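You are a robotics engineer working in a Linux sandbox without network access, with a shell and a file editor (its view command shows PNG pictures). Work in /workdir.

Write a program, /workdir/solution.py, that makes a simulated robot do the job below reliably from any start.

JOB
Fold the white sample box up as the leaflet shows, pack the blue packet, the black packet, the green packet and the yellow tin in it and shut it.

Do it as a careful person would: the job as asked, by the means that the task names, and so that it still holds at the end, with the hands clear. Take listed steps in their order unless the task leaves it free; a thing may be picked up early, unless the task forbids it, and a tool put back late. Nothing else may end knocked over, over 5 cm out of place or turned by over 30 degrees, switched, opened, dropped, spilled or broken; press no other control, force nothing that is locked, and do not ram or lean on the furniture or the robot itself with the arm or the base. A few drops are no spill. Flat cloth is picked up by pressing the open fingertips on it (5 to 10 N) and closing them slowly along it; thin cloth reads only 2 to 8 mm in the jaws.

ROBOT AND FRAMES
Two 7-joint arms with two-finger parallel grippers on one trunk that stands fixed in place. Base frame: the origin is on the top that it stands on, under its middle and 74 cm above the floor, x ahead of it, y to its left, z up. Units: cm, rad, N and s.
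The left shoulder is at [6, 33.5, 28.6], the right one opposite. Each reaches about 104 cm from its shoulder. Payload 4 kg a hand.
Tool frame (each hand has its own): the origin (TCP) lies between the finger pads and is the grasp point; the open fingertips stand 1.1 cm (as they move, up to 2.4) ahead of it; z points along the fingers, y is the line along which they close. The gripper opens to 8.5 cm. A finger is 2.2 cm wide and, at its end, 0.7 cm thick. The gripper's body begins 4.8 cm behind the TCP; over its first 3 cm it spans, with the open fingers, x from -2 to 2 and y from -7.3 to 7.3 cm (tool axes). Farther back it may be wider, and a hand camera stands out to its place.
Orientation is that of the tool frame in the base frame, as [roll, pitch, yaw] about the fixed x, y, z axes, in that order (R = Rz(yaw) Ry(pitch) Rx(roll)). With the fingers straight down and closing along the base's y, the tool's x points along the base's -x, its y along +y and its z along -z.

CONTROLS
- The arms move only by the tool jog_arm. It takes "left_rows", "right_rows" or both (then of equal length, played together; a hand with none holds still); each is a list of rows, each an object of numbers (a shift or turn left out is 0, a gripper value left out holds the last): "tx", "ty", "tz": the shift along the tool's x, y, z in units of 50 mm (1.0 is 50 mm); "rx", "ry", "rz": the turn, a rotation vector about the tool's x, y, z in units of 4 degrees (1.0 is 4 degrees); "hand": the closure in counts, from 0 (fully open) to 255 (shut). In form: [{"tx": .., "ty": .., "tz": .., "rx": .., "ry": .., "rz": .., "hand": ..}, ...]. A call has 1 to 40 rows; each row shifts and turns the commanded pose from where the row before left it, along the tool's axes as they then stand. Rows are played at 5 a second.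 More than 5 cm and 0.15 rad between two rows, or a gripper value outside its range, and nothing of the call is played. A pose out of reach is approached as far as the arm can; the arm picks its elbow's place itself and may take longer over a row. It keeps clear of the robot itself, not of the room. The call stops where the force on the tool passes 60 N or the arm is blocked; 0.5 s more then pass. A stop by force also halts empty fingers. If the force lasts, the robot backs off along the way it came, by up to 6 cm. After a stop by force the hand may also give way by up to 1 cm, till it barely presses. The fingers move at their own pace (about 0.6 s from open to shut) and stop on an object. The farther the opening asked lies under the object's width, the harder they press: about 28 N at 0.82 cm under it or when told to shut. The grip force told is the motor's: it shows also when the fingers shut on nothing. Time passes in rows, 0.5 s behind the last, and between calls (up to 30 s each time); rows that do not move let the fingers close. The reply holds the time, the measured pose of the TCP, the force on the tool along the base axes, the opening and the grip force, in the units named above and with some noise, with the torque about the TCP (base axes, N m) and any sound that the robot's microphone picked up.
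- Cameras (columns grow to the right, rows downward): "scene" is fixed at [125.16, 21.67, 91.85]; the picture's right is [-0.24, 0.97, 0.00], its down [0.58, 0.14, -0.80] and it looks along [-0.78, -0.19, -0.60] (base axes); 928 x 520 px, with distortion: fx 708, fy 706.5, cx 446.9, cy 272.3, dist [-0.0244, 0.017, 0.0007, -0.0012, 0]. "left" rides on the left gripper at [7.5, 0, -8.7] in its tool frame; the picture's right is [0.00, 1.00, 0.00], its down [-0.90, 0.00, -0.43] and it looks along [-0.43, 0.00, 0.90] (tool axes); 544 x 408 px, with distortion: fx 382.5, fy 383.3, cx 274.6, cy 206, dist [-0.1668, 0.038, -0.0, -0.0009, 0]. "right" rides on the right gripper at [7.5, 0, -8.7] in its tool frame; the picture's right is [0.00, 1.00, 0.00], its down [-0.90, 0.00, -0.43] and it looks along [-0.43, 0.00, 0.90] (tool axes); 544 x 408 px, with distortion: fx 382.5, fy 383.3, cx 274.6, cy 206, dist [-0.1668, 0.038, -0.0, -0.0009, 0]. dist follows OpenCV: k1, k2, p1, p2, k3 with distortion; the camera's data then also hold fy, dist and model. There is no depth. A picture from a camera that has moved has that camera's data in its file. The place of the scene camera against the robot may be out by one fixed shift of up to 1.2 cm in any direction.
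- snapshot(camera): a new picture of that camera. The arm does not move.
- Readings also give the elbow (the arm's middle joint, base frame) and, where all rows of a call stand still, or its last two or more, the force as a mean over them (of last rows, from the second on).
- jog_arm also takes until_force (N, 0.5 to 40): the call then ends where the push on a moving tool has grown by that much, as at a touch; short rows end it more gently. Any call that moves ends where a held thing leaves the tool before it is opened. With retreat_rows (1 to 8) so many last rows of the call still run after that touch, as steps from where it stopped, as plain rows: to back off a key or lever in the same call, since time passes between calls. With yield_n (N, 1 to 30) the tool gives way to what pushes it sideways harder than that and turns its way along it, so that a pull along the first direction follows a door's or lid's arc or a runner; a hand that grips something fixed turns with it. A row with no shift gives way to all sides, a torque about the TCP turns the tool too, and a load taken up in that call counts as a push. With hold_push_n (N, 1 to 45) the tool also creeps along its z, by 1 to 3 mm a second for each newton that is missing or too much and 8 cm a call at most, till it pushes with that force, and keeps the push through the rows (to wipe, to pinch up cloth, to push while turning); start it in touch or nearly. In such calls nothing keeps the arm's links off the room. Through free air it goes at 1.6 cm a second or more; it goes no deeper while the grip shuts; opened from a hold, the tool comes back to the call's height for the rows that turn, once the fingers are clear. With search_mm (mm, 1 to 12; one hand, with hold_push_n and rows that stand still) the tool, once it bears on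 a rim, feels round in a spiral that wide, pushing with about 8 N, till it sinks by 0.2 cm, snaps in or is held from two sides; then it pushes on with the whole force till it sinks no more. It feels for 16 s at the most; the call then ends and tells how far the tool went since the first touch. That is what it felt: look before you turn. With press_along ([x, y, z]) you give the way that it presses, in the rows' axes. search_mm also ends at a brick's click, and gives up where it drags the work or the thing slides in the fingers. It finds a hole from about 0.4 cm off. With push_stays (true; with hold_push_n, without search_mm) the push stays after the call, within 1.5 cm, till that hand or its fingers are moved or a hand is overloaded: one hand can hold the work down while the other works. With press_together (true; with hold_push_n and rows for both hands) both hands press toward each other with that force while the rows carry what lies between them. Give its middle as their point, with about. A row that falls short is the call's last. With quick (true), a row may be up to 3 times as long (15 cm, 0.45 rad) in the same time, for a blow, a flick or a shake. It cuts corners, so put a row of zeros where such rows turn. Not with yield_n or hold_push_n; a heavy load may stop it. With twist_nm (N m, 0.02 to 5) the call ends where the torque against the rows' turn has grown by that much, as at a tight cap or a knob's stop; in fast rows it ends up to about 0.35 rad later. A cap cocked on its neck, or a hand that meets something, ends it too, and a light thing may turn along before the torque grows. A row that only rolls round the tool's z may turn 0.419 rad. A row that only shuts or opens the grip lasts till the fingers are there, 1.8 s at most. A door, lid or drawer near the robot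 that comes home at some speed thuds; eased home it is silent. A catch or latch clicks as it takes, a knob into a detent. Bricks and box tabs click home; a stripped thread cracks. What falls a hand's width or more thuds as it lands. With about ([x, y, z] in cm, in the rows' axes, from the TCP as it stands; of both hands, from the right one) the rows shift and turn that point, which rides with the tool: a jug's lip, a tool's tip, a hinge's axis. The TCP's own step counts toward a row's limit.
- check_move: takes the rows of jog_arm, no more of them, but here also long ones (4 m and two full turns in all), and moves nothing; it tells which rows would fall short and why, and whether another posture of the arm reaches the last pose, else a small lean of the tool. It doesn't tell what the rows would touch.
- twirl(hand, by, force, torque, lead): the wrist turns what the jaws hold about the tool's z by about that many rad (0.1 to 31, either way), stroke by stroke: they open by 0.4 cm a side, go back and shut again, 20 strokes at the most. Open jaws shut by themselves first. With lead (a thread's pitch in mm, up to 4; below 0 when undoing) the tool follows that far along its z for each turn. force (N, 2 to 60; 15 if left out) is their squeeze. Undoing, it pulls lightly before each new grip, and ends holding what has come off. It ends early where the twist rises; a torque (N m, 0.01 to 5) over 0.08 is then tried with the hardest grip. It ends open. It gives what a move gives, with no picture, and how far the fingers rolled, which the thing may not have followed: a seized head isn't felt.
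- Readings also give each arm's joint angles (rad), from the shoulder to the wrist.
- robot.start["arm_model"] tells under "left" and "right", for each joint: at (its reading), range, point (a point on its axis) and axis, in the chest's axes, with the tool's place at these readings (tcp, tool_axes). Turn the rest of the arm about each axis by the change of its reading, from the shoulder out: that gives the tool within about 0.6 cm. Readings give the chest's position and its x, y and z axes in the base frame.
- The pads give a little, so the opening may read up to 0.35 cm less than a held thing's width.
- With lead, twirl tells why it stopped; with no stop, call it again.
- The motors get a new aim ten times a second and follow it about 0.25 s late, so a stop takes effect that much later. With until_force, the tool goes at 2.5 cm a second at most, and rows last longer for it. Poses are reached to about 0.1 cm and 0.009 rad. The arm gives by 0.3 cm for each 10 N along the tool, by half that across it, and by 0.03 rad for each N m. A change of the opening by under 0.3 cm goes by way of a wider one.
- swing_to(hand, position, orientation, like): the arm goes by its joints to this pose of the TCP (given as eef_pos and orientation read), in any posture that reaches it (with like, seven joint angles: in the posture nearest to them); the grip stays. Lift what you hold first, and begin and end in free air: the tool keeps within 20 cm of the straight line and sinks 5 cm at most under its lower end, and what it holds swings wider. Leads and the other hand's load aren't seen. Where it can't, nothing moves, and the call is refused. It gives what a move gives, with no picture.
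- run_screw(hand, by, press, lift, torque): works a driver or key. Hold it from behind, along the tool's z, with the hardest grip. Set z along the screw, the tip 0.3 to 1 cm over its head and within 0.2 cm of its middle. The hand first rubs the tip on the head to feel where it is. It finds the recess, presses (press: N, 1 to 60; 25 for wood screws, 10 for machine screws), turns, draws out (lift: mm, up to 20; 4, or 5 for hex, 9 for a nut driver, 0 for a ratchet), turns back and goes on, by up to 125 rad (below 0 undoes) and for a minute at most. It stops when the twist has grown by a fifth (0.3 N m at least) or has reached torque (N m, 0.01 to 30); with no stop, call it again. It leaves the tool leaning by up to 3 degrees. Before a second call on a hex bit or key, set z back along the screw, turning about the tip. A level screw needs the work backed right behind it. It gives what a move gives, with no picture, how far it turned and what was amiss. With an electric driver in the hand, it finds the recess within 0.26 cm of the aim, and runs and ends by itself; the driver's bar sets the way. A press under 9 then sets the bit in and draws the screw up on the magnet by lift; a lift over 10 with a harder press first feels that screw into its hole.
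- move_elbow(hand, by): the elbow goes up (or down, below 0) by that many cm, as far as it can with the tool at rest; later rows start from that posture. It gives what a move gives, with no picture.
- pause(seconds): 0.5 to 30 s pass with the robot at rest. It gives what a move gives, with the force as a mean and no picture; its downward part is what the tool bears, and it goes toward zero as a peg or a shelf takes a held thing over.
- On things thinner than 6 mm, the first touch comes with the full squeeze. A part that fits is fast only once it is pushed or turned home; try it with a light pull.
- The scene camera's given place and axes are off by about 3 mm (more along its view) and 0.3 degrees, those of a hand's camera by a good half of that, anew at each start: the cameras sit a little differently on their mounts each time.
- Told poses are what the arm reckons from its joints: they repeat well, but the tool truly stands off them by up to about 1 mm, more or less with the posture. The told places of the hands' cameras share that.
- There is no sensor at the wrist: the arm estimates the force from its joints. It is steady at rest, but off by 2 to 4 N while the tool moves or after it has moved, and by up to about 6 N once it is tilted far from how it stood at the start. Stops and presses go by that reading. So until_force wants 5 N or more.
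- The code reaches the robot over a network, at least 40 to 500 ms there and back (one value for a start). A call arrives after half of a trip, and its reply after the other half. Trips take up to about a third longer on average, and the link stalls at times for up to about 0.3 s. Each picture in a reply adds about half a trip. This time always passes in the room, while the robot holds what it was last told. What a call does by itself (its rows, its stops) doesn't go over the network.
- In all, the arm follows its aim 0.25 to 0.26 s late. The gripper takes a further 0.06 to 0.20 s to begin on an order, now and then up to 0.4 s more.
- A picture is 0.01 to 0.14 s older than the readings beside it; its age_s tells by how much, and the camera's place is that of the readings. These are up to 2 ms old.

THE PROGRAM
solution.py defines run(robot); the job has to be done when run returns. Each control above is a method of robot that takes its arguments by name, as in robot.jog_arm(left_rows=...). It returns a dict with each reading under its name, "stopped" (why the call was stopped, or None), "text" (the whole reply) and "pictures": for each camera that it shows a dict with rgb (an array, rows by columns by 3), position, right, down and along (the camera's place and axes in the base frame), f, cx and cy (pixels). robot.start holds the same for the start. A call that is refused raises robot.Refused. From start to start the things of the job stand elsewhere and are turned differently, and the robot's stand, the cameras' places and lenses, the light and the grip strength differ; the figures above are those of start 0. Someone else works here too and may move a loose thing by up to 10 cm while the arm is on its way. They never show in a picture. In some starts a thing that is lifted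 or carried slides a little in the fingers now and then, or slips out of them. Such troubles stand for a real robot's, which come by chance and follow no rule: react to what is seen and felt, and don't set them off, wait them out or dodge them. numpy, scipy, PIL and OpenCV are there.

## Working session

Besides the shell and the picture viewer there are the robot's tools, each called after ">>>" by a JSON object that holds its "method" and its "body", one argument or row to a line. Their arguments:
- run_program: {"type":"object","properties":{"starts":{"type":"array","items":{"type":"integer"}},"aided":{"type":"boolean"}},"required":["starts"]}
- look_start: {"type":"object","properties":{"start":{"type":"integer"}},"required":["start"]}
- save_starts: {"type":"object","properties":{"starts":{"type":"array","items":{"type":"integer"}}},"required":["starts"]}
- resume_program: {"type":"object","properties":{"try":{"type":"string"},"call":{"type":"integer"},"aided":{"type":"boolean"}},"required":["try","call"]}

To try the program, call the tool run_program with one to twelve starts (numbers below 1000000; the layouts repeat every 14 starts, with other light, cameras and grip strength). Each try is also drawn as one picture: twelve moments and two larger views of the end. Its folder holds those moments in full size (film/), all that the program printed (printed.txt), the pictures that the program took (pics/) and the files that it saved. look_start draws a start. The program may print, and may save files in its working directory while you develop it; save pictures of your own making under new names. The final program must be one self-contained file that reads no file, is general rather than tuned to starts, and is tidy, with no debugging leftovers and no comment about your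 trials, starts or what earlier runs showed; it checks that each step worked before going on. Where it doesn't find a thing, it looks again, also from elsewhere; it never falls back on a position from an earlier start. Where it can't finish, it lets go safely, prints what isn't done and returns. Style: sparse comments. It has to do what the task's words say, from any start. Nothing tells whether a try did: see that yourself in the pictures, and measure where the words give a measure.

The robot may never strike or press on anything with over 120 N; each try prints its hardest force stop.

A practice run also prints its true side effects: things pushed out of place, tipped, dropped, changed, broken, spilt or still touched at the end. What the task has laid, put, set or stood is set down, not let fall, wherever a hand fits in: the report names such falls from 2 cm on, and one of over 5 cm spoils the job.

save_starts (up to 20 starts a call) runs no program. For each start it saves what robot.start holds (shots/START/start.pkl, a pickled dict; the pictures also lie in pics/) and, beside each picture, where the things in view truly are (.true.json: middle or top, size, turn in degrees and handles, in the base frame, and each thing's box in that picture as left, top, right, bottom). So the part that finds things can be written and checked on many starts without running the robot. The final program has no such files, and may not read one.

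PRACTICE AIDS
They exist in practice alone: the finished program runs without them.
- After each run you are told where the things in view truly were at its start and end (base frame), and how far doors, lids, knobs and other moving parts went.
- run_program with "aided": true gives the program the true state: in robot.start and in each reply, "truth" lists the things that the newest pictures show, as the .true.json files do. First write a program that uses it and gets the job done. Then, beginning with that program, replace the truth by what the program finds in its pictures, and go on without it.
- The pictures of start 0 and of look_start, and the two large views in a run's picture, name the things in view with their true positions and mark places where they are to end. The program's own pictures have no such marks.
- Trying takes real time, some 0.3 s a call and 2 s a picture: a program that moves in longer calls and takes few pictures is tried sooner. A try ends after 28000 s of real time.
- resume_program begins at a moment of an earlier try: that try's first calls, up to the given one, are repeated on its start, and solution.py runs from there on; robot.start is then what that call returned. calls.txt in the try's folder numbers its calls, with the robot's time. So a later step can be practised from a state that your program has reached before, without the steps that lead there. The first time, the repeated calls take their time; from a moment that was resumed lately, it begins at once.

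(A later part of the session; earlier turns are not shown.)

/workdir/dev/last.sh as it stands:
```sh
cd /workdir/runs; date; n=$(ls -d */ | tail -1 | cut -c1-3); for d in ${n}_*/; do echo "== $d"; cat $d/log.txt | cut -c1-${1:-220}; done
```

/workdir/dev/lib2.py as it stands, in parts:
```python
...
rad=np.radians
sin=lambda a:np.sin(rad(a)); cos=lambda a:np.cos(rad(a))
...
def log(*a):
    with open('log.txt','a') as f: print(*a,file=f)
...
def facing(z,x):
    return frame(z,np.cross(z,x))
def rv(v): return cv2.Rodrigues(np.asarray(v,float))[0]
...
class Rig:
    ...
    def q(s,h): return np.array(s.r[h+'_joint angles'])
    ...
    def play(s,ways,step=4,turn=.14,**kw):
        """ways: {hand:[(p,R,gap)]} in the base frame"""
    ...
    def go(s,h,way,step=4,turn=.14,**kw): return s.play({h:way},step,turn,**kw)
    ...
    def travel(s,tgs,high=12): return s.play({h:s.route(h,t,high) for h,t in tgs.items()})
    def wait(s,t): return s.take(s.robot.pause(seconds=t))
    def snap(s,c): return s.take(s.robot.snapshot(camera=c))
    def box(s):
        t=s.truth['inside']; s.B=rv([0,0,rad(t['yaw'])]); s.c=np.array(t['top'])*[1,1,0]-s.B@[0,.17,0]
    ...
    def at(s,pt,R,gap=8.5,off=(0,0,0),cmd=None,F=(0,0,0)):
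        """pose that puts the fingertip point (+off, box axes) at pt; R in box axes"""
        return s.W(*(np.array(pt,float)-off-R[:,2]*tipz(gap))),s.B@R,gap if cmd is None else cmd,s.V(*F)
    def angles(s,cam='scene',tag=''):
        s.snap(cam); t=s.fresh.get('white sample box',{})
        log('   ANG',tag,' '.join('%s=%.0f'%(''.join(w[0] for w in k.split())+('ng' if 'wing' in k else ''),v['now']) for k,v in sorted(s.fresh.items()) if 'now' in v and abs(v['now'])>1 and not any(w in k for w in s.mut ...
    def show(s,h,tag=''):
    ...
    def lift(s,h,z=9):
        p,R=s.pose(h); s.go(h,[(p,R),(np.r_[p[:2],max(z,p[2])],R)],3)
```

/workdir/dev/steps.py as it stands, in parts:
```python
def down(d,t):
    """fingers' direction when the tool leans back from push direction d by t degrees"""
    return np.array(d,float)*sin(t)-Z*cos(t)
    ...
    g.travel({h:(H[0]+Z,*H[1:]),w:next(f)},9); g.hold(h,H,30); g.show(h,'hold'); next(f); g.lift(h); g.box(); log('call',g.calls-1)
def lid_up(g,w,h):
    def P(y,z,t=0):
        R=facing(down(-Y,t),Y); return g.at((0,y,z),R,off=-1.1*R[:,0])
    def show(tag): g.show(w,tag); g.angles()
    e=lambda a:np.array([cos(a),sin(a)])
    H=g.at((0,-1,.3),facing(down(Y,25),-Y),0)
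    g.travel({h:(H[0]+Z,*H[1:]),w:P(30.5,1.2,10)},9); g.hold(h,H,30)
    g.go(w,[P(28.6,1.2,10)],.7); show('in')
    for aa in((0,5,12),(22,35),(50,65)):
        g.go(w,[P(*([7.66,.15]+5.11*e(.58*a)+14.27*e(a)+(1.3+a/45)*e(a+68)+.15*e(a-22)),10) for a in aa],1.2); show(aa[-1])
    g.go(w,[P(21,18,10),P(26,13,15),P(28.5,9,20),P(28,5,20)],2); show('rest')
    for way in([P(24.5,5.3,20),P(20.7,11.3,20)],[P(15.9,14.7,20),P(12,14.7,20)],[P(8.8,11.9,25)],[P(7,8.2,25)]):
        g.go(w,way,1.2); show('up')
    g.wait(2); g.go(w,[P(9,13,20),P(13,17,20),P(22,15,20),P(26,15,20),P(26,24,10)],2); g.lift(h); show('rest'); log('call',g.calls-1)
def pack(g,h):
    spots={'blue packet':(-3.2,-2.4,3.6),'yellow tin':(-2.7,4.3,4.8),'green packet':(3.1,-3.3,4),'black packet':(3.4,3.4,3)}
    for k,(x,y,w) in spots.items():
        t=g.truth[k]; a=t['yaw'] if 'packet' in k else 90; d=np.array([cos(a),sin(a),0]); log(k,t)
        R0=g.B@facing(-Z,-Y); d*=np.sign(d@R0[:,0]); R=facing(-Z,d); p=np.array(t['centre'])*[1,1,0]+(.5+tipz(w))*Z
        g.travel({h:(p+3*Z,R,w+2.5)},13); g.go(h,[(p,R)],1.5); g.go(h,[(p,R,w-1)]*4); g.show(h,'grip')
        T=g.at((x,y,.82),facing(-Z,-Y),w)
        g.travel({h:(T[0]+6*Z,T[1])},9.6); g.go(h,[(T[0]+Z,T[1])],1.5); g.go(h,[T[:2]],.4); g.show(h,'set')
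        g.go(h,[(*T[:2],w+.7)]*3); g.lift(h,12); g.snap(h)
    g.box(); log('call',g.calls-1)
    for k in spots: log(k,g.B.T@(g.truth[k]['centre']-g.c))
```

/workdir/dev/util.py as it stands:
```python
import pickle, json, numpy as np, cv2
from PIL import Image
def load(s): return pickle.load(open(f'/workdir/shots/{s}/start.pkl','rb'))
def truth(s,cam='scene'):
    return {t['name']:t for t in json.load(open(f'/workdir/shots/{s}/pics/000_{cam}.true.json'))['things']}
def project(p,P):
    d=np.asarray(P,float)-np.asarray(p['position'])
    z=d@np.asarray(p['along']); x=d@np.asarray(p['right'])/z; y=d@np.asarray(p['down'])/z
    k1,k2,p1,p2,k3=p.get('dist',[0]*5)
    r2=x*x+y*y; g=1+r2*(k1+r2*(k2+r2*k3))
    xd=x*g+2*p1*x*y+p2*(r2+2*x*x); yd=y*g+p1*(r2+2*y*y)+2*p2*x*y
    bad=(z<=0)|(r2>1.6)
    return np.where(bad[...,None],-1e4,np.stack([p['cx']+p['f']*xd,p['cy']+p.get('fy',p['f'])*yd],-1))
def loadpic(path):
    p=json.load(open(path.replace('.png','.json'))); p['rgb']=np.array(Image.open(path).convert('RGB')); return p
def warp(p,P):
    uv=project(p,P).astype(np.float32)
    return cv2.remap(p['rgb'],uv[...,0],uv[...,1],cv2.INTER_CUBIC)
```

```bash
cd /workdir/dev; python3 - <<'E'
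s=open('steps.py').read()
i=s.index("def lid_up("); j=s.index("def pack(")
s=s[:i]+s[j:]+'''
e2=lambda a:np.array([cos(a),sin(a)])
def lid_up(g,w,h):
    def P(y,z,t=0):
        R=facing(down(-Y,t),Y); return g.at((0,y,z),R,off=-1.1*R[:,0])
    def show(tag): g.show(w,tag); g.angles()
    H=g.at((0,-7.33,2.6),facing(-Z,-X),1,cmd=4)
    g.travel({h:(H[0]+4*Z,*H[1:]),w:P(30.5,1.2,10)},10); g.go(h,[H],1.5); g.go(h,[(*H[:2],0)]*4); g.show(h,'pinch')
    A=lambda a:P(*([7.66,.15]+5.11*e2(.7*a)+14.27*e2(a)+(1.3+a/80)*e2(a+68)+.15*e2(a-22)),10)
    g.go(w,[P(28.6,1.2,10)],.7)
    g.go(w,[A(a) for a in(0,5,12,22,35,50,65,80)],1.2); g.wait(2); show(80)
    g.go(w,[A(a) for a in(65,50,35,25,15)],1.2); g.go(w,[P(31,7,20)],1.2); show('rest')
    for way in([P(29,4.5,30),P(23.5,4.5,30)],[P(20.5,10.3,30)],[P(16,14,30),P(12.8,14.3,30)],[P(10,11.5,30)],[P(7.9,8.6,30)]):
        g.go(w,way,1.2); show('up')
    g.wait(2); g.go(w,[P(9.5,8.4,30)],1); g.go(h,[(*H[:2],3)]*3); show('let go'); g.lift(h,10); log('call',g.calls-1)
def shut(g,w,h):
    def P(y,z,t=30,F=(0,0,0)):
        R=facing(down(-Y,t),Y); return g.at((0,y,z),R,off=-1.1*R[:,0],F=F)
    def Q(y,z,t=0,F=(0,0,0)):
        R=facing(down(Y,t),-Y); return g.at((0,y,z),R,off=-1.1*R[:,0],F=F)
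    def show(tag,k=w): g.show(k,tag); g.angles()
    L=lambda th,s:[7.66,5.26]+s*e2(90+th)+.15*e2(th)
    g.travel({h:Q(-12,7)},9); g.go(h,[Q(-12,2),Q(-7.85,2)],1); show('stop',h)
    g.go(w,[P(*L(a,3.5),F=-3*Y) for a in(5,20)],.6); show(20)
    g.go(h,[Q(-7.85,2.5,30)],.6)
    g.go(w,[P(*L(a,3.5),F=-3*Y) for a in(35,45)],.6); show(45)
    g.go(w,[P(*L(60,3.2),F=-3*Y-3*Z)],.6); show(60)
    g.go(w,[P(*L(60,1),F=-3*Y-10*Z),P(*L(60,1),F=-3*Y-22*Z)],.4); show('hold'); log('call',g.calls-1)
    C=lambda f,p,d=2.2:[7.66,5.26]+14.27*e2(180-f)+d*e2(180-f+p)+.15*e2(90-f+p)
    g.go(h,[Q(-12,4,30),Q(-12,14,15),Q(*C(30,59)+[-.7,1.3],15)],2)
    for f,p in((30,59),(26,80),(22,100),(17,105),(12,102)):
        g.go(h,[Q(*C(f,p),15)],.4); show('tuck',h)
    g.go(h,[Q(-8,7,15),Q(-8,11,10),Q(-3,11,10)],1.2); show('free',h)
    g.go(w,[P(*L(60,1)),P(9,9)],1); show('off'); log('call',g.calls-1)
    g.go(h,[Q(-3,5.8,0),Q(-3,5.4,0,-8*Z)],.5); show('down',h); g.lift(h,12); g.lift(w,14); g.wait(3); show('end')
'''
open('steps.py','w').write(s)
E
cat > e.py <<'E'
def run(robot):
    g=Rig(robot); g.snap('scene'); g.box(); g.mute=('ear','side','front','inner','top')
    g.lift('right',14); pack(g,'left'); lid_up(g,'right','left'); shut(g,'right','left')
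E
sed -i "s/log(k,t)$/pass/; s/; g.show(h,'grip')//; s/; g.show(h,'set')//" steps.py
cat lib2.py steps.py e.py > ../solution.py
```

```text
(no output)
```

>>> {"method": "resume_program", "body": {
  "try": "runs/026_start7",
  "call": 242,
  "aided": true
}}

```text
start 7: the program ran to its end; ended at 501 s after 97 calls; force stops 0; side effects: kit box lid is still touched; kit box flap is still touched; picture: runs/028_start7/film.png
truly, at the start (base frame, cm): white sample box middle [52.2, 13.5, 0.2], turned 177.0 degrees; blue packet middle [45.0, 42.5, 1.0], turned 176.0 degrees; white sample box inside top [52.2, 13.3, 0.3], turned 177.0 degrees; black packet middle [42.9, 56.3, 0.9], turned 22.0 degrees; green packet middle [53.5, 51.1, 1.0], turned 156.0 degrees; yellow tin middle [61.8, 44.5, 0.9], turned -1.0 degrees; white sample box right back ear middle [40.5, 3.9, 0.2], turned to 0.0 degrees (shut 90.0, open 0.0); leaflet middle [16.5, -5.2, 13.3], turned 90.0 degrees; white sample box right lid wing middle [41.1, -6.2, 0.2], turned to 0.0 degrees (shut 90.0, open 0.0); white sample box right side middle [41.0, 14.0, 0.2], turned to -0.0 degrees (shut 90.0, open 0.0); white sample box back wall middle [51.7, 3.3, 0.2], turned to -0.0 degrees (shut 90.0, open 0.0); white sample box lid middle [51.2, -6.4, 0.2], turned to -0.0 degrees (shut 90.0, open 0.0); white sample box inner wall middle [53.0, 29.4, 0.2], turned to -0.0 degrees (shut 90.0, open 0.0); white sample box right front ear middle [41.5, 24.3, 0.2], turned to -0.0 degrees (shut 90.0, open 0.0); white sample box wall top middle [52.9, 26.6, 0.2], turned to -0.0 degrees (shut 90.0, open 0.0); white sample box lid flap middle [50.8, -15.6, 0.2], turned to 0.0 degrees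 (shut 90.0, open 0.0)
truly, at the end (base frame, cm): white sample box middle [51.2, 13.5, 0.2], turned 177.0 degrees; blue packet middle [54.5, 15.8, 1.3], turned 87.0 degrees; white sample box inside top [51.2, 13.4, 0.3], turned 177.0 degrees; black packet middle [47.6, 10.2, 1.2], turned 87.0 degrees; green packet middle [48.3, 16.9, 1.3], turned 87.0 degrees; yellow tin middle [53.7, 8.9, 1.2], turned -4.0 degrees; white sample box lid flap middle [51.6, 20.8, 10.5], turned to 28.6 degrees (shut 90.0, open 0.0); white sample box lid middle [51.1, 12.1, 8.0], turned to 72.4 degrees (shut 90.0, open 0.0); white sample box wall top middle [51.6, 20.9, 5.3], turned to 83.6 degrees (shut 90.0, open 0.0); white sample box inner wall middle [51.6, 20.5, 2.8], turned to 95.5 degrees (shut 90.0, open 0.0); white sample box front wall middle [51.6, 21.2, 2.7], turned to 89.5 degrees (shut 90.0, open 0.0); white sample box left lid wing middle [59.3, 12.7, 6.3], turned to 92.9 degrees (shut 90.0, open 0.0); white sample box right lid wing middle [43.0, 13.5, 6.3], turned to 91.7 degrees (shut 90.0, open 0.0); white sample box back wall middle [50.8, 5.7, 2.7], turned to 85.2 degrees (shut 90.0, open 0.0); white sample box right back ear middle [45.0, 6.5, 2.7], turned to 89.2 degrees (shut 90.0, open 0.0); white sample box left back ear middle [56.6, 5.9, 2.7], turned to 89.2 degrees (shut 90.0, open 0.0)
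truly, parts that move: white sample box right back ear turns from 90 (shut) to 0 (open) degrees: 0 at the start, 0 to 90.1 on the way, 89.2 at the end; white sample box right lid wing turns from 90 (shut) to 0 (open) degrees: 0 at the start, 0 to 91.8 on the way, 91.7 at the end; white sample box right side turns from 90 (shut) to 0 (open) degrees: -0 at the start, -0 to 89.1 on the way, 89.1 at the end; white sample box back wall turns from 90 (shut) to 0 (open) degrees: -0 at the start, -0 to 90.5 on the way, 85.2 at the end; white sample box lid turns from 90 (shut) to 0 (open) degrees: -0 at the start, -2.5 to 88.6 on the way, 72.4 at the end; white sample box inner wall turns from 90 (shut) to 0 (open) degrees: -0 at the start, -0 to 95.5 on the way, 95.5 at the end; white sample box right front ear turns from 90 (shut) to 0 (open) degrees: -0 at the start, -0 to 89.6 on the way, 89.6 at the end; white sample box wall top turns from 90 (shut) to 0 (open) degrees: -0 at the start, -0 to 86.2 on the way, 83.6 at the end
```

```bash
sh /workdir/dev/last.sh 170
```

```text
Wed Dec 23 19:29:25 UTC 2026
== 028_start7/
call 39
blue packet [-3.16 -2.5   1.3 ]
yellow tin [-2.62  4.34  1.2 ]
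green packet [ 3.08 -3.27  1.3 ]
black packet [3.44 3.35 1.2 ]
pinch l t 428.0 p [ 0.01 -7.36  4.89] err [-0.01  0.03  0.12] F [-0.  2. -1.] gap 0.96
80 r t 437.8 p [ 0.01 12.35 20.74] err [-0.01  0.04 -0.12] F [0. 1. 2.] gap 8.51
   ANG  llwng=93 l=14 lf=75 rlwng=92 | [51.2, 13.5, 0.2] 177.0 0
rest r t 444.2 p [-0.01 32.26  7.65] err [ 0.01  0.13 -0.04] F [-2.  1.  1.] gap 8.51
   ANG  llwng=93 l=-2 lf=59 rlwng=92 | [51.1, 13.5, 0.2] 177.0 0
up r t 446.6 p [-0.02 25.12  4.92] err [ 0.02 -0.15 -0.06] F [-2.  7.  1.] gap 8.51
   ANG  bw=24 llwng=93 l=-1 lf=60 rlwng=92 | [51.2, 13.8, 0.2] 177.0 0
up r t 448.5 p [ 0.   21.93 10.73] err [-0.    0.05 -0.07] F [-1.  1.  0.] gap 8.51
   ANG  bw=41 llwng=93 l=3 lf=59 rlwng=92 | [51.2, 13.5, 0.2] 177.0 0
up r t 450.9 p [ 0.   14.25 14.72] err [-0.    0.03 -0.06] F [-2.  3. -1.] gap 8.51
   ANG  bw=66 llwng=93 l=8 lf=59 rlwng=92 | [51.1, 13.5, 0.2] 177.0 0
up r t 452.4 p [ 0.02 11.41 11.89] err [-0.02  0.07 -0.03] F [-0.  3.  1.] gap 8.51
   ANG  bw=75 llwng=93 l=8 lf=58 rlwng=92 | [51.1, 13.5, 0.2] 177.0 0
up r t 453.8 p [0.   9.29 8.99] err [-0.    0.08 -0.03] F [-2.  4.  1.] gap 8.51
   ANG  bw=88 llwng=93 l=6 rlwng=92 | [51.2, 13.5, 0.2] 177.0 0
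let go r t 459.1 p [ 0.01 10.88  8.83] err [-0.01  0.1  -0.07] F [-2.  2. -1.] gap 8.51
   ANG  bw=79 llwng=93 l=4 rlwng=92 | [51.2, 13.5, 0.2] 177.0 0
call 64
stop l t 466.7 p [-0.   -8.97  2.96] err [0.   0.02 0.09] F [ 2. -1. -1.] gap 8.48
   ANG  bw=78 llwng=93 l=5 lf=58 rlwng=92 | [51.2, 13.5, 0.2] 177.0 0
20 r t 468.6 p [0.05 8.   9.04] err [ 0.02 -0.08 -0.02] F [-0.  8.  3.] gap 8.51
   ANG  bw=90 llwng=93 l=17 rlwng=92 | [51.2, 13.7, 0.2] 177.0 0
45 r t 471.6 p [-0.04  6.69  8.34] err [ 0.11 -0.08 -0.08] F [-2.  6.  1.] gap 8.51
   ANG  bw=90 llwng=93 l=43 rlwng=92 | [51.2, 13.6, 0.2] 177.0 0
60 r t 472.7 p [0.05 6.18 7.56] err [ 0.09  0.17 -0.29] F [-1.  4.  5.] gap 8.51
   ANG  bw=90 llwng=93 l=59 lf=58 rlwng=92 | [51.2, 13.4, 0.2] 177.0 0
hold r t 475.3 p [0.23 8.35 6.29] err [ 0.28  0.35 -1.08] F [-2.  1. 14.] gap 8.58
   ANG  bw=90 llwng=93 l=58 lf=58 rlwng=92 | [51.2, 13.4, 0.1] 177.0 0
call 76
tuck l t 479.9 p [-0.04 -8.11 12.15] err [0.04 0.08 0.04] F [-1. -0.  2.] gap 8.51
   ANG  bw=90 llwng=93 l=59 lf=63 rlwng=92 | [51.2, 13.4, 0.1] 177.0 0
tuck l t 481.6 p [-0.04 -7.97 10.54] err [0.04 0.06 0.01] F [-1. -1.  0.] gap 8.51
   ANG  bw=90 llwng=93 l=63 lf=79 rlwng=92 | [51.2, 13.4, 0.1] 177.0 0
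tuck l t 483.2 p [-0.06 -7.58  9.15] err [0.06 0.08 0.06] F [ 0. -3. -0.] gap 8.51
   ANG  bw=89 llwng=93 l=68 lf=94 rlwng=92 | [51.2, 13.4, 0.1] 177.0 0
tuck l t 484.7 p [-0.04 -7.67  7.98] err [ 0.04  0.13 -0.02] F [-1. -2.  0.] gap 8.51
   ANG  bw=88 llwng=93 l=74 lf=97 rlwng=92 | [51.2, 13.4, 0.1] 177.0 0
tuck l t 486.3 p [-0.04 -7.88  6.67] err [0.04 0.1  0.08] F [-1. -1.  2.] gap 8.51
   ANG  bw=89 llwng=93 l=79 lf=95 rlwng=92 | [51.2, 13.4, 0.1] 177.0 0
free l t 489.3 p [-0.04 -4.36 11.8 ] err [0.04 0.09 0.04] F [-0. -0.  1.] gap 8.48
   ANG  bw=89 llwng=93 l=79 lf=96 rlwng=92 | [51.2, 13.4, 0.1] 177.0 0
off r t 491.2 p [ 0.06 10.43  9.38] err [-0.06  0.05 -0.02] F [-1.  1.  0.] gap 8.51
   ANG  bw=86 llwng=93 l=72 lf=59 rlwng=92 | [51.2, 13.6, 0.2] 177.0 0
call 91
down l t 494.4 p [-0.08 -4.16  6.81] err [ 0.26  0.   -0.62] F [-0. -1. 13.] gap 8.58
   ANG  bw=90 llwng=93 l=89 lf=7 rlwng=92 | [51.2, 13.5, 0.2] 177.0 0
end r t 500.7 p [ 0.1  10.34 14.09] err [-0.03  0.05 -0.09] F [-2.  1. -2.] gap 8.51
   ANG  bw=85 llwng=93 l=72 lf=29 rlwng=92 | [51.2, 13.5, 0.2] 177.0 0
```

```bash
cd /workdir/dev; grep -n "48[6-9]\.[0-9] s" ../runs/028_start7/calls.txt; cat > e.py <<'E'
def run(robot):
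    g=Rig(robot); g.snap('scene'); g.box(); g.mute=('ear','side','front','inner','top','wing'); h='left'; w='right'
    def Q(y,z,t=0,F=(0,0,0)):
        R=facing(down(Y,t),-Y); return g.at((0,y,z),R,off=-1.1*R[:,0],F=F)
    def show(tag,k=w): g.show(k,tag); g.angles()
    for z in (7,6.2):
        g.go(h,[Q(-3,z,0)],.7); show('down',h)
    g.go(h,[Q(-3,5.4,0,-8*Z)],.5); show('down',h); g.wait(3)
    p,R=g.cmd[w]; g.go(w,[(p+1.2*Z,R)],.4); show('w off'); g.lift(w,14)
    g.go(h,[Q(-3,6.2,0)],.3); show('h off',h); g.lift(h,12); show('end'); g.wait(20); show('end')
E
cat lib2.py steps.py e.py > ../solution.py; sed -i "s/'%s=%.0f'%/'%s=%.1f'%/" ../solution.py
```

```text
328:328 486.3 s jog_arm
329:329 486.4 s snapshot
330:330 489.3 s jog_arm
331:331 489.4 s snapshot
```

>>> {"method": "resume_program", "body": {
  "try": "runs/028_start7",
  "call": 331,
  "aided": true
}}

```text
start 7: the program ran to its end; ended at 524 s after 17 calls; force stops 0; side effects: none; picture: runs/029_start7/film.png
truly, at the start (base frame, cm): white sample box middle [52.2, 13.5, 0.2], turned 177.0 degrees; blue packet middle [45.0, 42.5, 1.0], turned 176.0 degrees; white sample box inside top [52.2, 13.3, 0.3], turned 177.0 degrees; black packet middle [42.9, 56.3, 0.9], turned 22.0 degrees; green packet middle [53.5, 51.1, 1.0], turned 156.0 degrees; yellow tin middle [61.8, 44.5, 0.9], turned -1.0 degrees; white sample box right back ear middle [40.5, 3.9, 0.2], turned to 0.0 degrees (shut 90.0, open 0.0); leaflet middle [16.5, -5.2, 13.3], turned 90.0 degrees; white sample box right lid wing middle [41.1, -6.2, 0.2], turned to 0.0 degrees (shut 90.0, open 0.0); white sample box right side middle [41.0, 14.0, 0.2], turned to -0.0 degrees (shut 90.0, open 0.0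); white sample box back wall middle [51.7, 3.3, 0.2], turned to -0.0 degrees (shut 90.0, open 0.0); white sample box lid middle [51.2, -6.4, 0.2], turned to -0.0 degrees (shut 90.0, open 0.0); white sample box inner wall middle [53.0, 29.4, 0.2], turned to -0.0 degrees (shut 90.0, open 0.0); white sample box right front ear middle [41.5, 24.3, 0.2], turned to -0.0 degrees (shut 90.0, open 0.0); white sample box wall top middle [52.9, 26.6, 0.2], turned to -0.0 degrees (shut 90.0, open 0.0); white sample box lid flap middle [50.8, -15.6, 0.2], turned to 0.0 degrees (shut 90.0, open 0.0)
truly, at the end (base frame, cm): white sample box middle [51.1, 13.4, 0.2], turned 177.0 degrees; white sample box wall top middle [51.6, 20.8, 5.3], turned to 83.6 degrees (shut 90.0, open 0.0); white sample box lid middle [51.1, 12.8, 5.1], turned to 92.9 degrees (shut 90.0, open 0.0); white sample box lid flap middle [51.5, 20.0, 2.8], turned to 87.0 degrees (shut 90.0, open 0.0); white sample box inner wall middle [51.5, 20.4, 2.8], turned to 95.5 degrees (shut 90.0, open 0.0); white sample box front wall middle [51.6, 21.1, 2.7], turned to 89.5 degrees (shut 90.0, open 0.0); white sample box back wall middle [50.7, 5.7, 2.7], turned to 88.5 degrees (shut 90.0, open 0.0); white sample box left back ear middle [56.5, 5.8, 2.7], turned to 89.5 degrees (shut 90.0, open 0.0); white sample box right lid wing middle [43.0, 13.6, 3.1], turned to 91.7 degrees (shut 90.0, open 0.0); white sample box left lid wing middle [59.2, 12.6, 3.1], turned to 93.0 degrees (shut 90.0, open 0.0); white sample box right side middle [42.5, 13.9, 2.7], turned to 89.4 degrees (shut 90.0, open 0.0); white sample box left side middle [59.8, 12.9, 2.7], turned to 89.4 degrees (shut 90.0, open 0.0); leaflet middle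 [16.5, -5.2, 13.3], turned 90.0 degrees; red suction cup middle [43.0, -34.0, 0.9], turned -90.0 degrees
truly, parts that move: white sample box right back ear turns from 90 (shut) to 0 (open) degrees: 0 at the start, 0 to 90.1 on the way, 89.5 at the end; white sample box right lid wing turns from 90 (shut) to 0 (open) degrees: 0 at the start, 0 to 91.8 on the way, 91.7 at the end; white sample box right side turns from 90 (shut) to 0 (open) degrees: -0 at the start, -0 to 89.4 on the way, 89.4 at the end; white sample box back wall turns from 90 (shut) to 0 (open) degrees: -0 at the start, -0 to 90.5 on the way, 88.5 at the end; white sample box lid turns from 90 (shut) to 0 (open) degrees: -0 at the start, -2.5 to 92.9 on the way, 92.9 at the end; white sample box inner wall turns from 90 (shut) to 0 (open) degrees: -0 at the start, -0 to 95.5 on the way, 95.5 at the end; white sample box right front ear turns from 90 (shut) to 0 (open) degrees: -0 at the start, -0 to -0 on the way, -0 at the end; white sample box wall top turns from 90 (shut) to 0 (open) degrees: -0 at the start, -0 to 86.2 on the way, 83.6 at the end
```

```bash
sh /workdir/dev/last.sh 170
```

```text
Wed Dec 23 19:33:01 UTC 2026
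== 029_start7/
down l t 491.4 p [ 0.01 -4.04  8.11] err [-0.01 -0.06 -0.06] F [1. 1. 0.] gap 8.51
   ANG  bw=88.5 l=84.4 lf=93.5 | [51.2, 13.4, 0.1] 177.0 0
down l t 492.6 p [ 0.02 -4.08  7.26] err [-0.02 -0.02 -0.01] F [ 0. -0.  0.] gap 8.51
   ANG  bw=88.5 l=87.9 lf=91.3 | [51.2, 13.4, 0.1] 177.0 0
down l t 493.9 p [ 0.16 -4.11  6.26] err [ 0.02 -0.04 -0.06] F [-2. -0.  2.] gap 8.51
   ANG  bw=88.6 l=92.5 lf=87.4 | [51.2, 13.4, 0.1] 177.0 0
w off r t 499.1 p [0.53 8.37 6.49] err [-0.26 -0.1   0.9 ] F [-1.  2. -1.] gap 8.51
   ANG  bw=88.6 l=92.8 lf=87.1 | [51.1, 13.4, 0.2] 177.0 0
h off l t 502.0 p [-0.   -4.16  7.17] err [0.   0.06 0.08] F [0. 1. 2.] gap 8.51
   ANG  bw=88.5 l=92.9 lf=87.0 | [51.1, 13.4, 0.2] 177.0 0
end r t 503.4 p [ 0.69  8.51 13.07] err [-0.16 -0.14  0.93] F [-3.  1. -0.] gap 8.51
   ANG  bw=88.5 l=92.9 lf=87.0 | [51.1, 13.4, 0.2] 177.0 0
end r t 524.1 p [ 0.69  8.51 13.08] err [-0.16 -0.14  0.92] F [-2.  2. -1.] gap 8.51
   ANG  bw=88.5 l=92.9 lf=87.0 | [51.1, 13.4, 0.2] 177.0 0
```

```bash
cd /workdir/dev; cp steps.py steps_v1.py; cat tmap.py | head -40; python3 - <<'E'
from util import *
for s in range(14):
    t=truth(s); 
    for c in ('left','right'): t={**truth(s,c),**t}
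    b=t['white sample box']; print(s,b['centre'][:2],b['yaw'],'|',[(k[:9],v['centre'][:2],v.get('size'),v.get('yaw')) if k=='leaflet' else (k[:12],[round(x) for x in v['centre'][:2]]) for k,v in t.items() if 'box' not in k])
E
```

```text
from util import *
from PIL import ImageDraw
tiles=[]
for s in range(14):
    st=load(s); T=truth(s); p=st['pictures']['scene']
    t=T['white sample box inside']; a=np.radians(t['yaw']); B=np.array([[np.cos(a),-np.sin(a),0],[np.sin(a),np.cos(a),0],[0,0,1]])
    c=np.array(t['top'])*[1,1,0]
    k=3.2
    Yg,Xg=np.meshgrid(np.arange(-65,65,1/k),np.arange(-30,70,1/k)[::-1])
    im=Image.fromarray(warp(p,np.stack([Xg,-Yg,0*Xg],-1)@B.T+c)); d=ImageDraw.Draw(im)
    def px(P):
        b=B.T@(np.array([P[0],P[1],0])-c); return ((-b[1]+65)*k,(70-b[0])*k)
    for P,r,col in(((0,0),4.5,'blue'),((6,33.5),4.6,'red'),((6,-33.5),4.6,'magenta'),((6,33.5),24.4,'red'),((6,-33.5),24.4,'magenta'),((6,33.5),72,'red'),((6,-33.5),72,'magenta')):
        u,v=px(P); d.ellipse([u-r*k,v-r*k,u+r*k,v+r*k],outline=col,width=2)
    if 'leaflet' in T:
        L=T['leaflet']; b=np.radians(L['yaw']); e=np.array([[np.cos(b),np.sin(b)],[-np.sin(b),np.cos(b)]])
        d.polygon([px(np.array(L['centre'][:2])+np.array([i*L['size'][0]/2,j*L['size'][1]/2])@e) for i,j in((1,1),(1,-1),(-1,-1),(-1,1))],outline='cyan')
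    d.text((5,5),str(s),fill='yellow',font_size=24)
    tiles.append(im)
w,h=tiles[0].size
M=Image.new('RGB',(w*4,h*4))
for i,t in enumerate(tiles): M.paste(t,((i%4)*w,(i//4)*h))
M.save('/tmp/m.png')
0 [17.6, -13.6] 115.0 | [('blue packet', [28, 16]), ('black packet', [40, 24]), ('green packet', [36, 3]), ('yellow tin', [47, 7])]
1 [17.0, -4.1] -160.0 | [('blue packet', [24, 20]), ('black packet', [17, 40]), ('green packet', [8, 20]), ('yellow tin', [17, 29])]
2 [53.2, 14.3] -175.0 | [('blue packet', [46, 49]), ('black packet', [48, 39]), ('green packet', [58, 46]), ('yellow tin', [59, 56]), ('leaflet', [20.0, -5.5], [42.0, 19.3, 26.5], 94.0)]
3 [52.5, 17.0] 176.0 | [('blue packet', [47, 55]), ('black packet', [49, 46]), ('green packet', [37, 42]), ('yellow tin', [57, 53]), ('leaflet', [18.8, 3.8], [42.0, 19.3, 26.5], 100.0)]
4 [23.4, -28.4] 43.0 | [('blue packet', [44, -49]), ('black packet', [36, -51]), ('green packet', [45, -19]), ('yellow tin', [26, -57]), ('leaflet', [27.0, 8.3], [42.0, 19.3, 26.5], -55.0)]
5 [13.4, -16.3] 33.0 | [('black packet', [32, -35]), ('green packet', [39, -39]), ('leaflet', [26.5, 8.0], [42.0, 19.3, 26.5], -49.0)]
6 [51.4, 2.6] -157.0 | [('blue packet', [56, 31]), ('black packet', [56, 40]), ('green packet', [41, 34]), ('yellow tin', [31, 30]), ('leaflet', [18.5, -4.0], [42.0, 19.3, 26.5], 88.0)]
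7 [52.2, 13.5] 177.0 | [('blue packet', [45, 42]), ('black packet', [43, 56]), ('green packet', [54, 51]), ('yellow tin', [62, 44]), ('leaflet', [16.5, -5.2], [42.0, 19.3, 26.5], 90.0)]
8 [23.9, 0.4] 161.0 | [('blue packet', [47, 22]), ('black packet', [39, 15]), ('green packet', [24, 27]), ('yellow tin', [41, 30])]
9 [50.6, 11.6] 160.0 | [('blue packet', [59, 45]), ('black packet', [53, 36]), ('green packet', [32, 42]), ('yellow tin', [50, 54]), ('leaflet', [19.9, -4.7], [42.0, 19.3, 26.5], 92.0)]
10 [12.2, -15.3] 145.0 | [('blue packet', [40, 2]), ('black packet', [4, 10]), ('green packet', [32, 9]), ('yellow tin', [26, 16])]
11 [19.9, -7.7] -161.0 | [('blue packet', [29, 16]), ('black packet', [28, 28]), ('green packet', [2, 24]), ('yellow tin', [18, 23])]
12 [10.7, -12.7] 142.0 | [('blue packet', [33, -13]), ('black packet', [12, 11]), ('green packet', [27, 7]), ('yellow tin', [35, -2])]
13 [47.9, 13.3] -173.0 | [('blue packet', [37, 46]), ('black packet', [45, 37]), ('green packet', [55, 44]), ('yellow tin', [57, 53]), ('leaflet', [17.4, 0.6], [42.0, 19.3, 26.5], 92.0)]
```

```bash
cd /workdir/dev; cat > tmap2.py <<'E'
from util import *
from PIL import ImageDraw
import sys
tiles=[]
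for s in (0,8,10,12,1,11,4,5):
    st=load(s); T=truth(s); p=st['pictures']['scene']
    k=3.0
    Yg,Xg=np.meshgrid(np.arange(-70,65,1/k)[::-1],np.arange(-25,85,1/k)[::-1])
    im=Image.fromarray(warp(p,np.stack([Xg,Yg,0*Xg],-1))); d=ImageDraw.Draw(im)
    px=lambda P:((65-P[1])*k,(85-P[0])*k)
    for P,r,col in(((0,0),4.5,'blue'),((6,33.5),4.6,'red'),((6,-33.5),4.6,'magenta'),((6,33.5),24.4,'red'),((6,-33.5),24.4,'magenta'),((6,33.5),72,'red'),((6,-33.5),72,'magenta')):
        u,v=px(P); d.ellipse([u-r*k,v-r*k,u+r*k,v+r*k],outline=col,width=1)
    t=T['white sample box inside']; a=np.radians(t['yaw']); B=np.array([[np.cos(a),-np.sin(a)],[np.sin(a),np.cos(a)]]); c=np.array(t['top'][:2])
    o=[(8.3,-18.5),(8.8,-13),(13.7,-13),(13.7,13),(8.5,13),(12.4,18),(12.4,24.6),(8,26.5),(6.5,31.2)]; o=o+[(-x,y) for x,y in o[::-1]]
    d.polygon([px(c+B@q) for q in o],outline='blue')
    if 'leaflet' in T:
        L=T['leaflet']; b=np.radians(L['yaw']); e=np.array([[np.cos(b),np.sin(b)],[-np.sin(b),np.cos(b)]])
        d.polygon([px(np.array(L['centre'][:2])+np.array([i*L['size'][0]/2,j*L['size'][1]/2])@e) for i,j in((1,1),(1,-1),(-1,-1),(-1,1))],outline='cyan')
    d.text((5,5),str(s),fill='yellow',font_size=24)
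    tiles.append(im)
w,h=tiles[0].size
M=Image.new('RGB',(w*4,h*2))
for i,t in enumerate(tiles): M.paste(t,((i%4)*w,(i//4)*h))
M.save('v.png')
M=Image.new('RGB',(464*3,260*3))
for i,s in enumerate((0,8,10,12,1,11,4,5,6)): M.paste(Image.fromarray(load(s)['pictures']['scene']['rgb']).resize((464,260),Image.LANCZOS),((i%3)*464,(i//3)*260))
M.save('w.png')
E
python3 tmap2.py
```

```text
(no output)
```

View /workdir/dev/v.png

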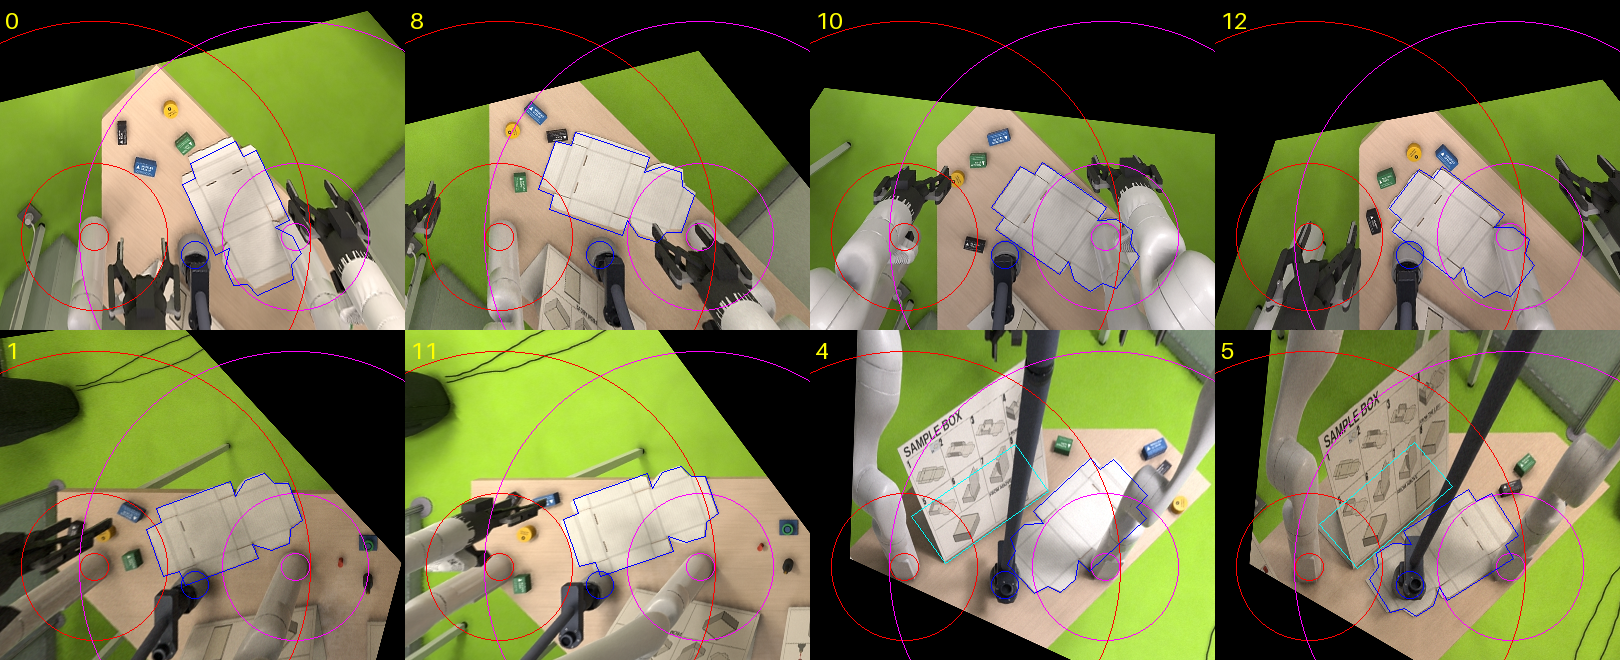

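View /workdir/dev/w.png

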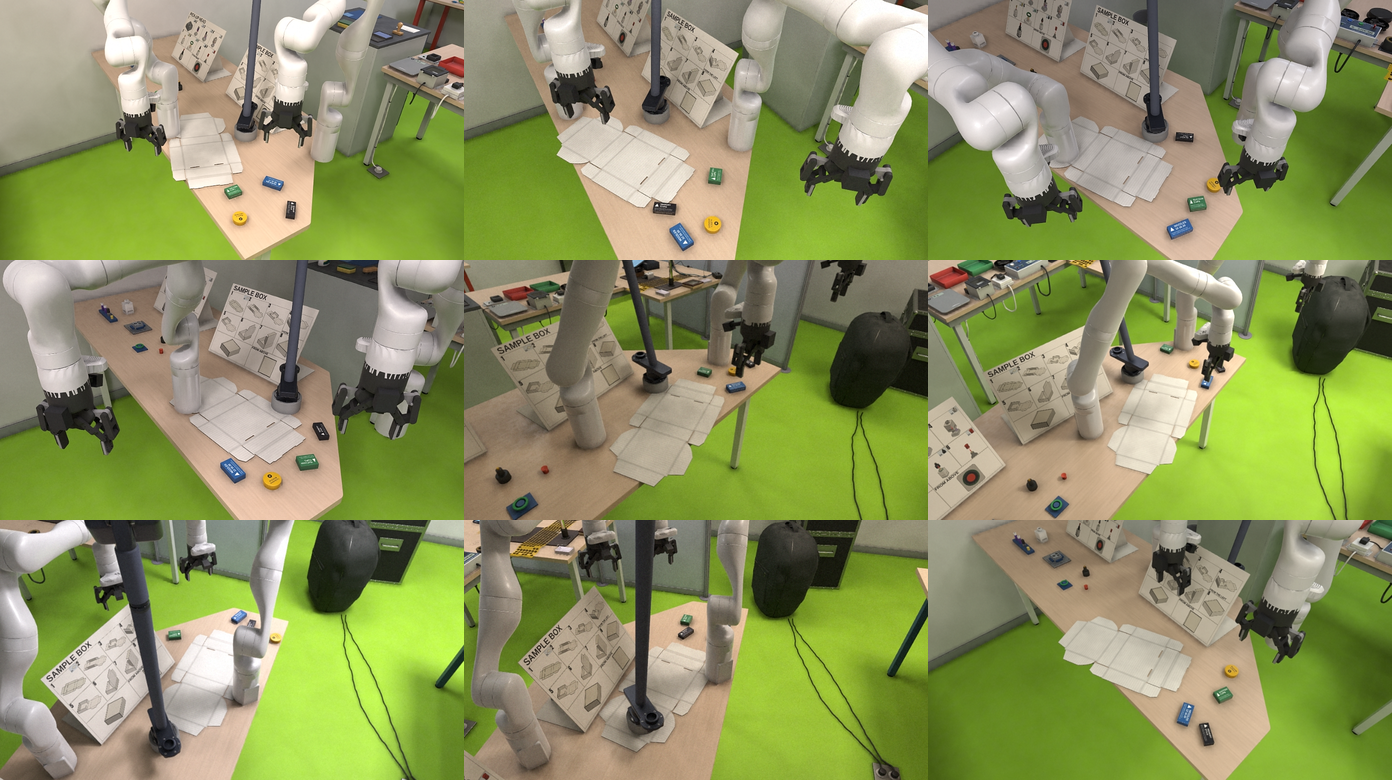

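```bash
cd /workdir/dev; cat > e.py <<'E'
def run(robot):
    g=Rig(robot); g.mute=('box',)
    def V(x,y,a,z=40,t=12):
        d=np.array([cos(a),sin(a),0]); return np.array([x,y,z],float),facing(down(d,t),-d),8.5
    g.travel({'left':V(40,27,0),'right':V(40,-27,0)},38)
    for a in(0,90,180,270):
        if a: g.play({'left':[V(40,27,a-45),V(40,27,a)],'right':[V(40,-27,a-45),V(40,-27,a)]})
        g.snap('left'); g.snap('right'); log(a,g.q('left'),g.q('right'))
    g.snap('scene')
    g.play({'left':[V(32,0,270)],'right':[V(25,-62,225),V(25,-62,180)]})
    for a in(270,180,90):
        g.play({'left':[V(32,0,a)]}); g.snap('left')
    g.snap('scene'); log(g.q('left'),g.q('right'))
    t=g.truth['white sample box']
    if t['centre'][0]>45:
        k=int(t['centre'][1]*10)%3; N=(6,12,22)[k]; log('N',N); h='left'
        T=lambda x,y,a,F=0:g.at((x,y,.3),rv(Z*rad(a))@facing(-Z,-Y),F=(0,0,-F))
        g.travel({h:(T(0,0,0)[0]+Z,*T(0,0,0)[1:3])},36); g.go(h,[T(0,0,0),T(0,0,0,N)],.4); g.show(h); g.angles()
        for w in((0,5,0),(0,10,0),(0,10,-15),(-3,5,0)):
            g.go(h,[T(*w,N)],.8,.04); g.show(h,w); g.angles(); t=g.truth['white sample box']; log(g.B.T@(t['centre']-g.c))
        g.go(h,[T(*w)],.4); g.lift(h,12)
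E
cat lib2.py steps.py e.py > ../solution.py
```

```text
(no output)
```

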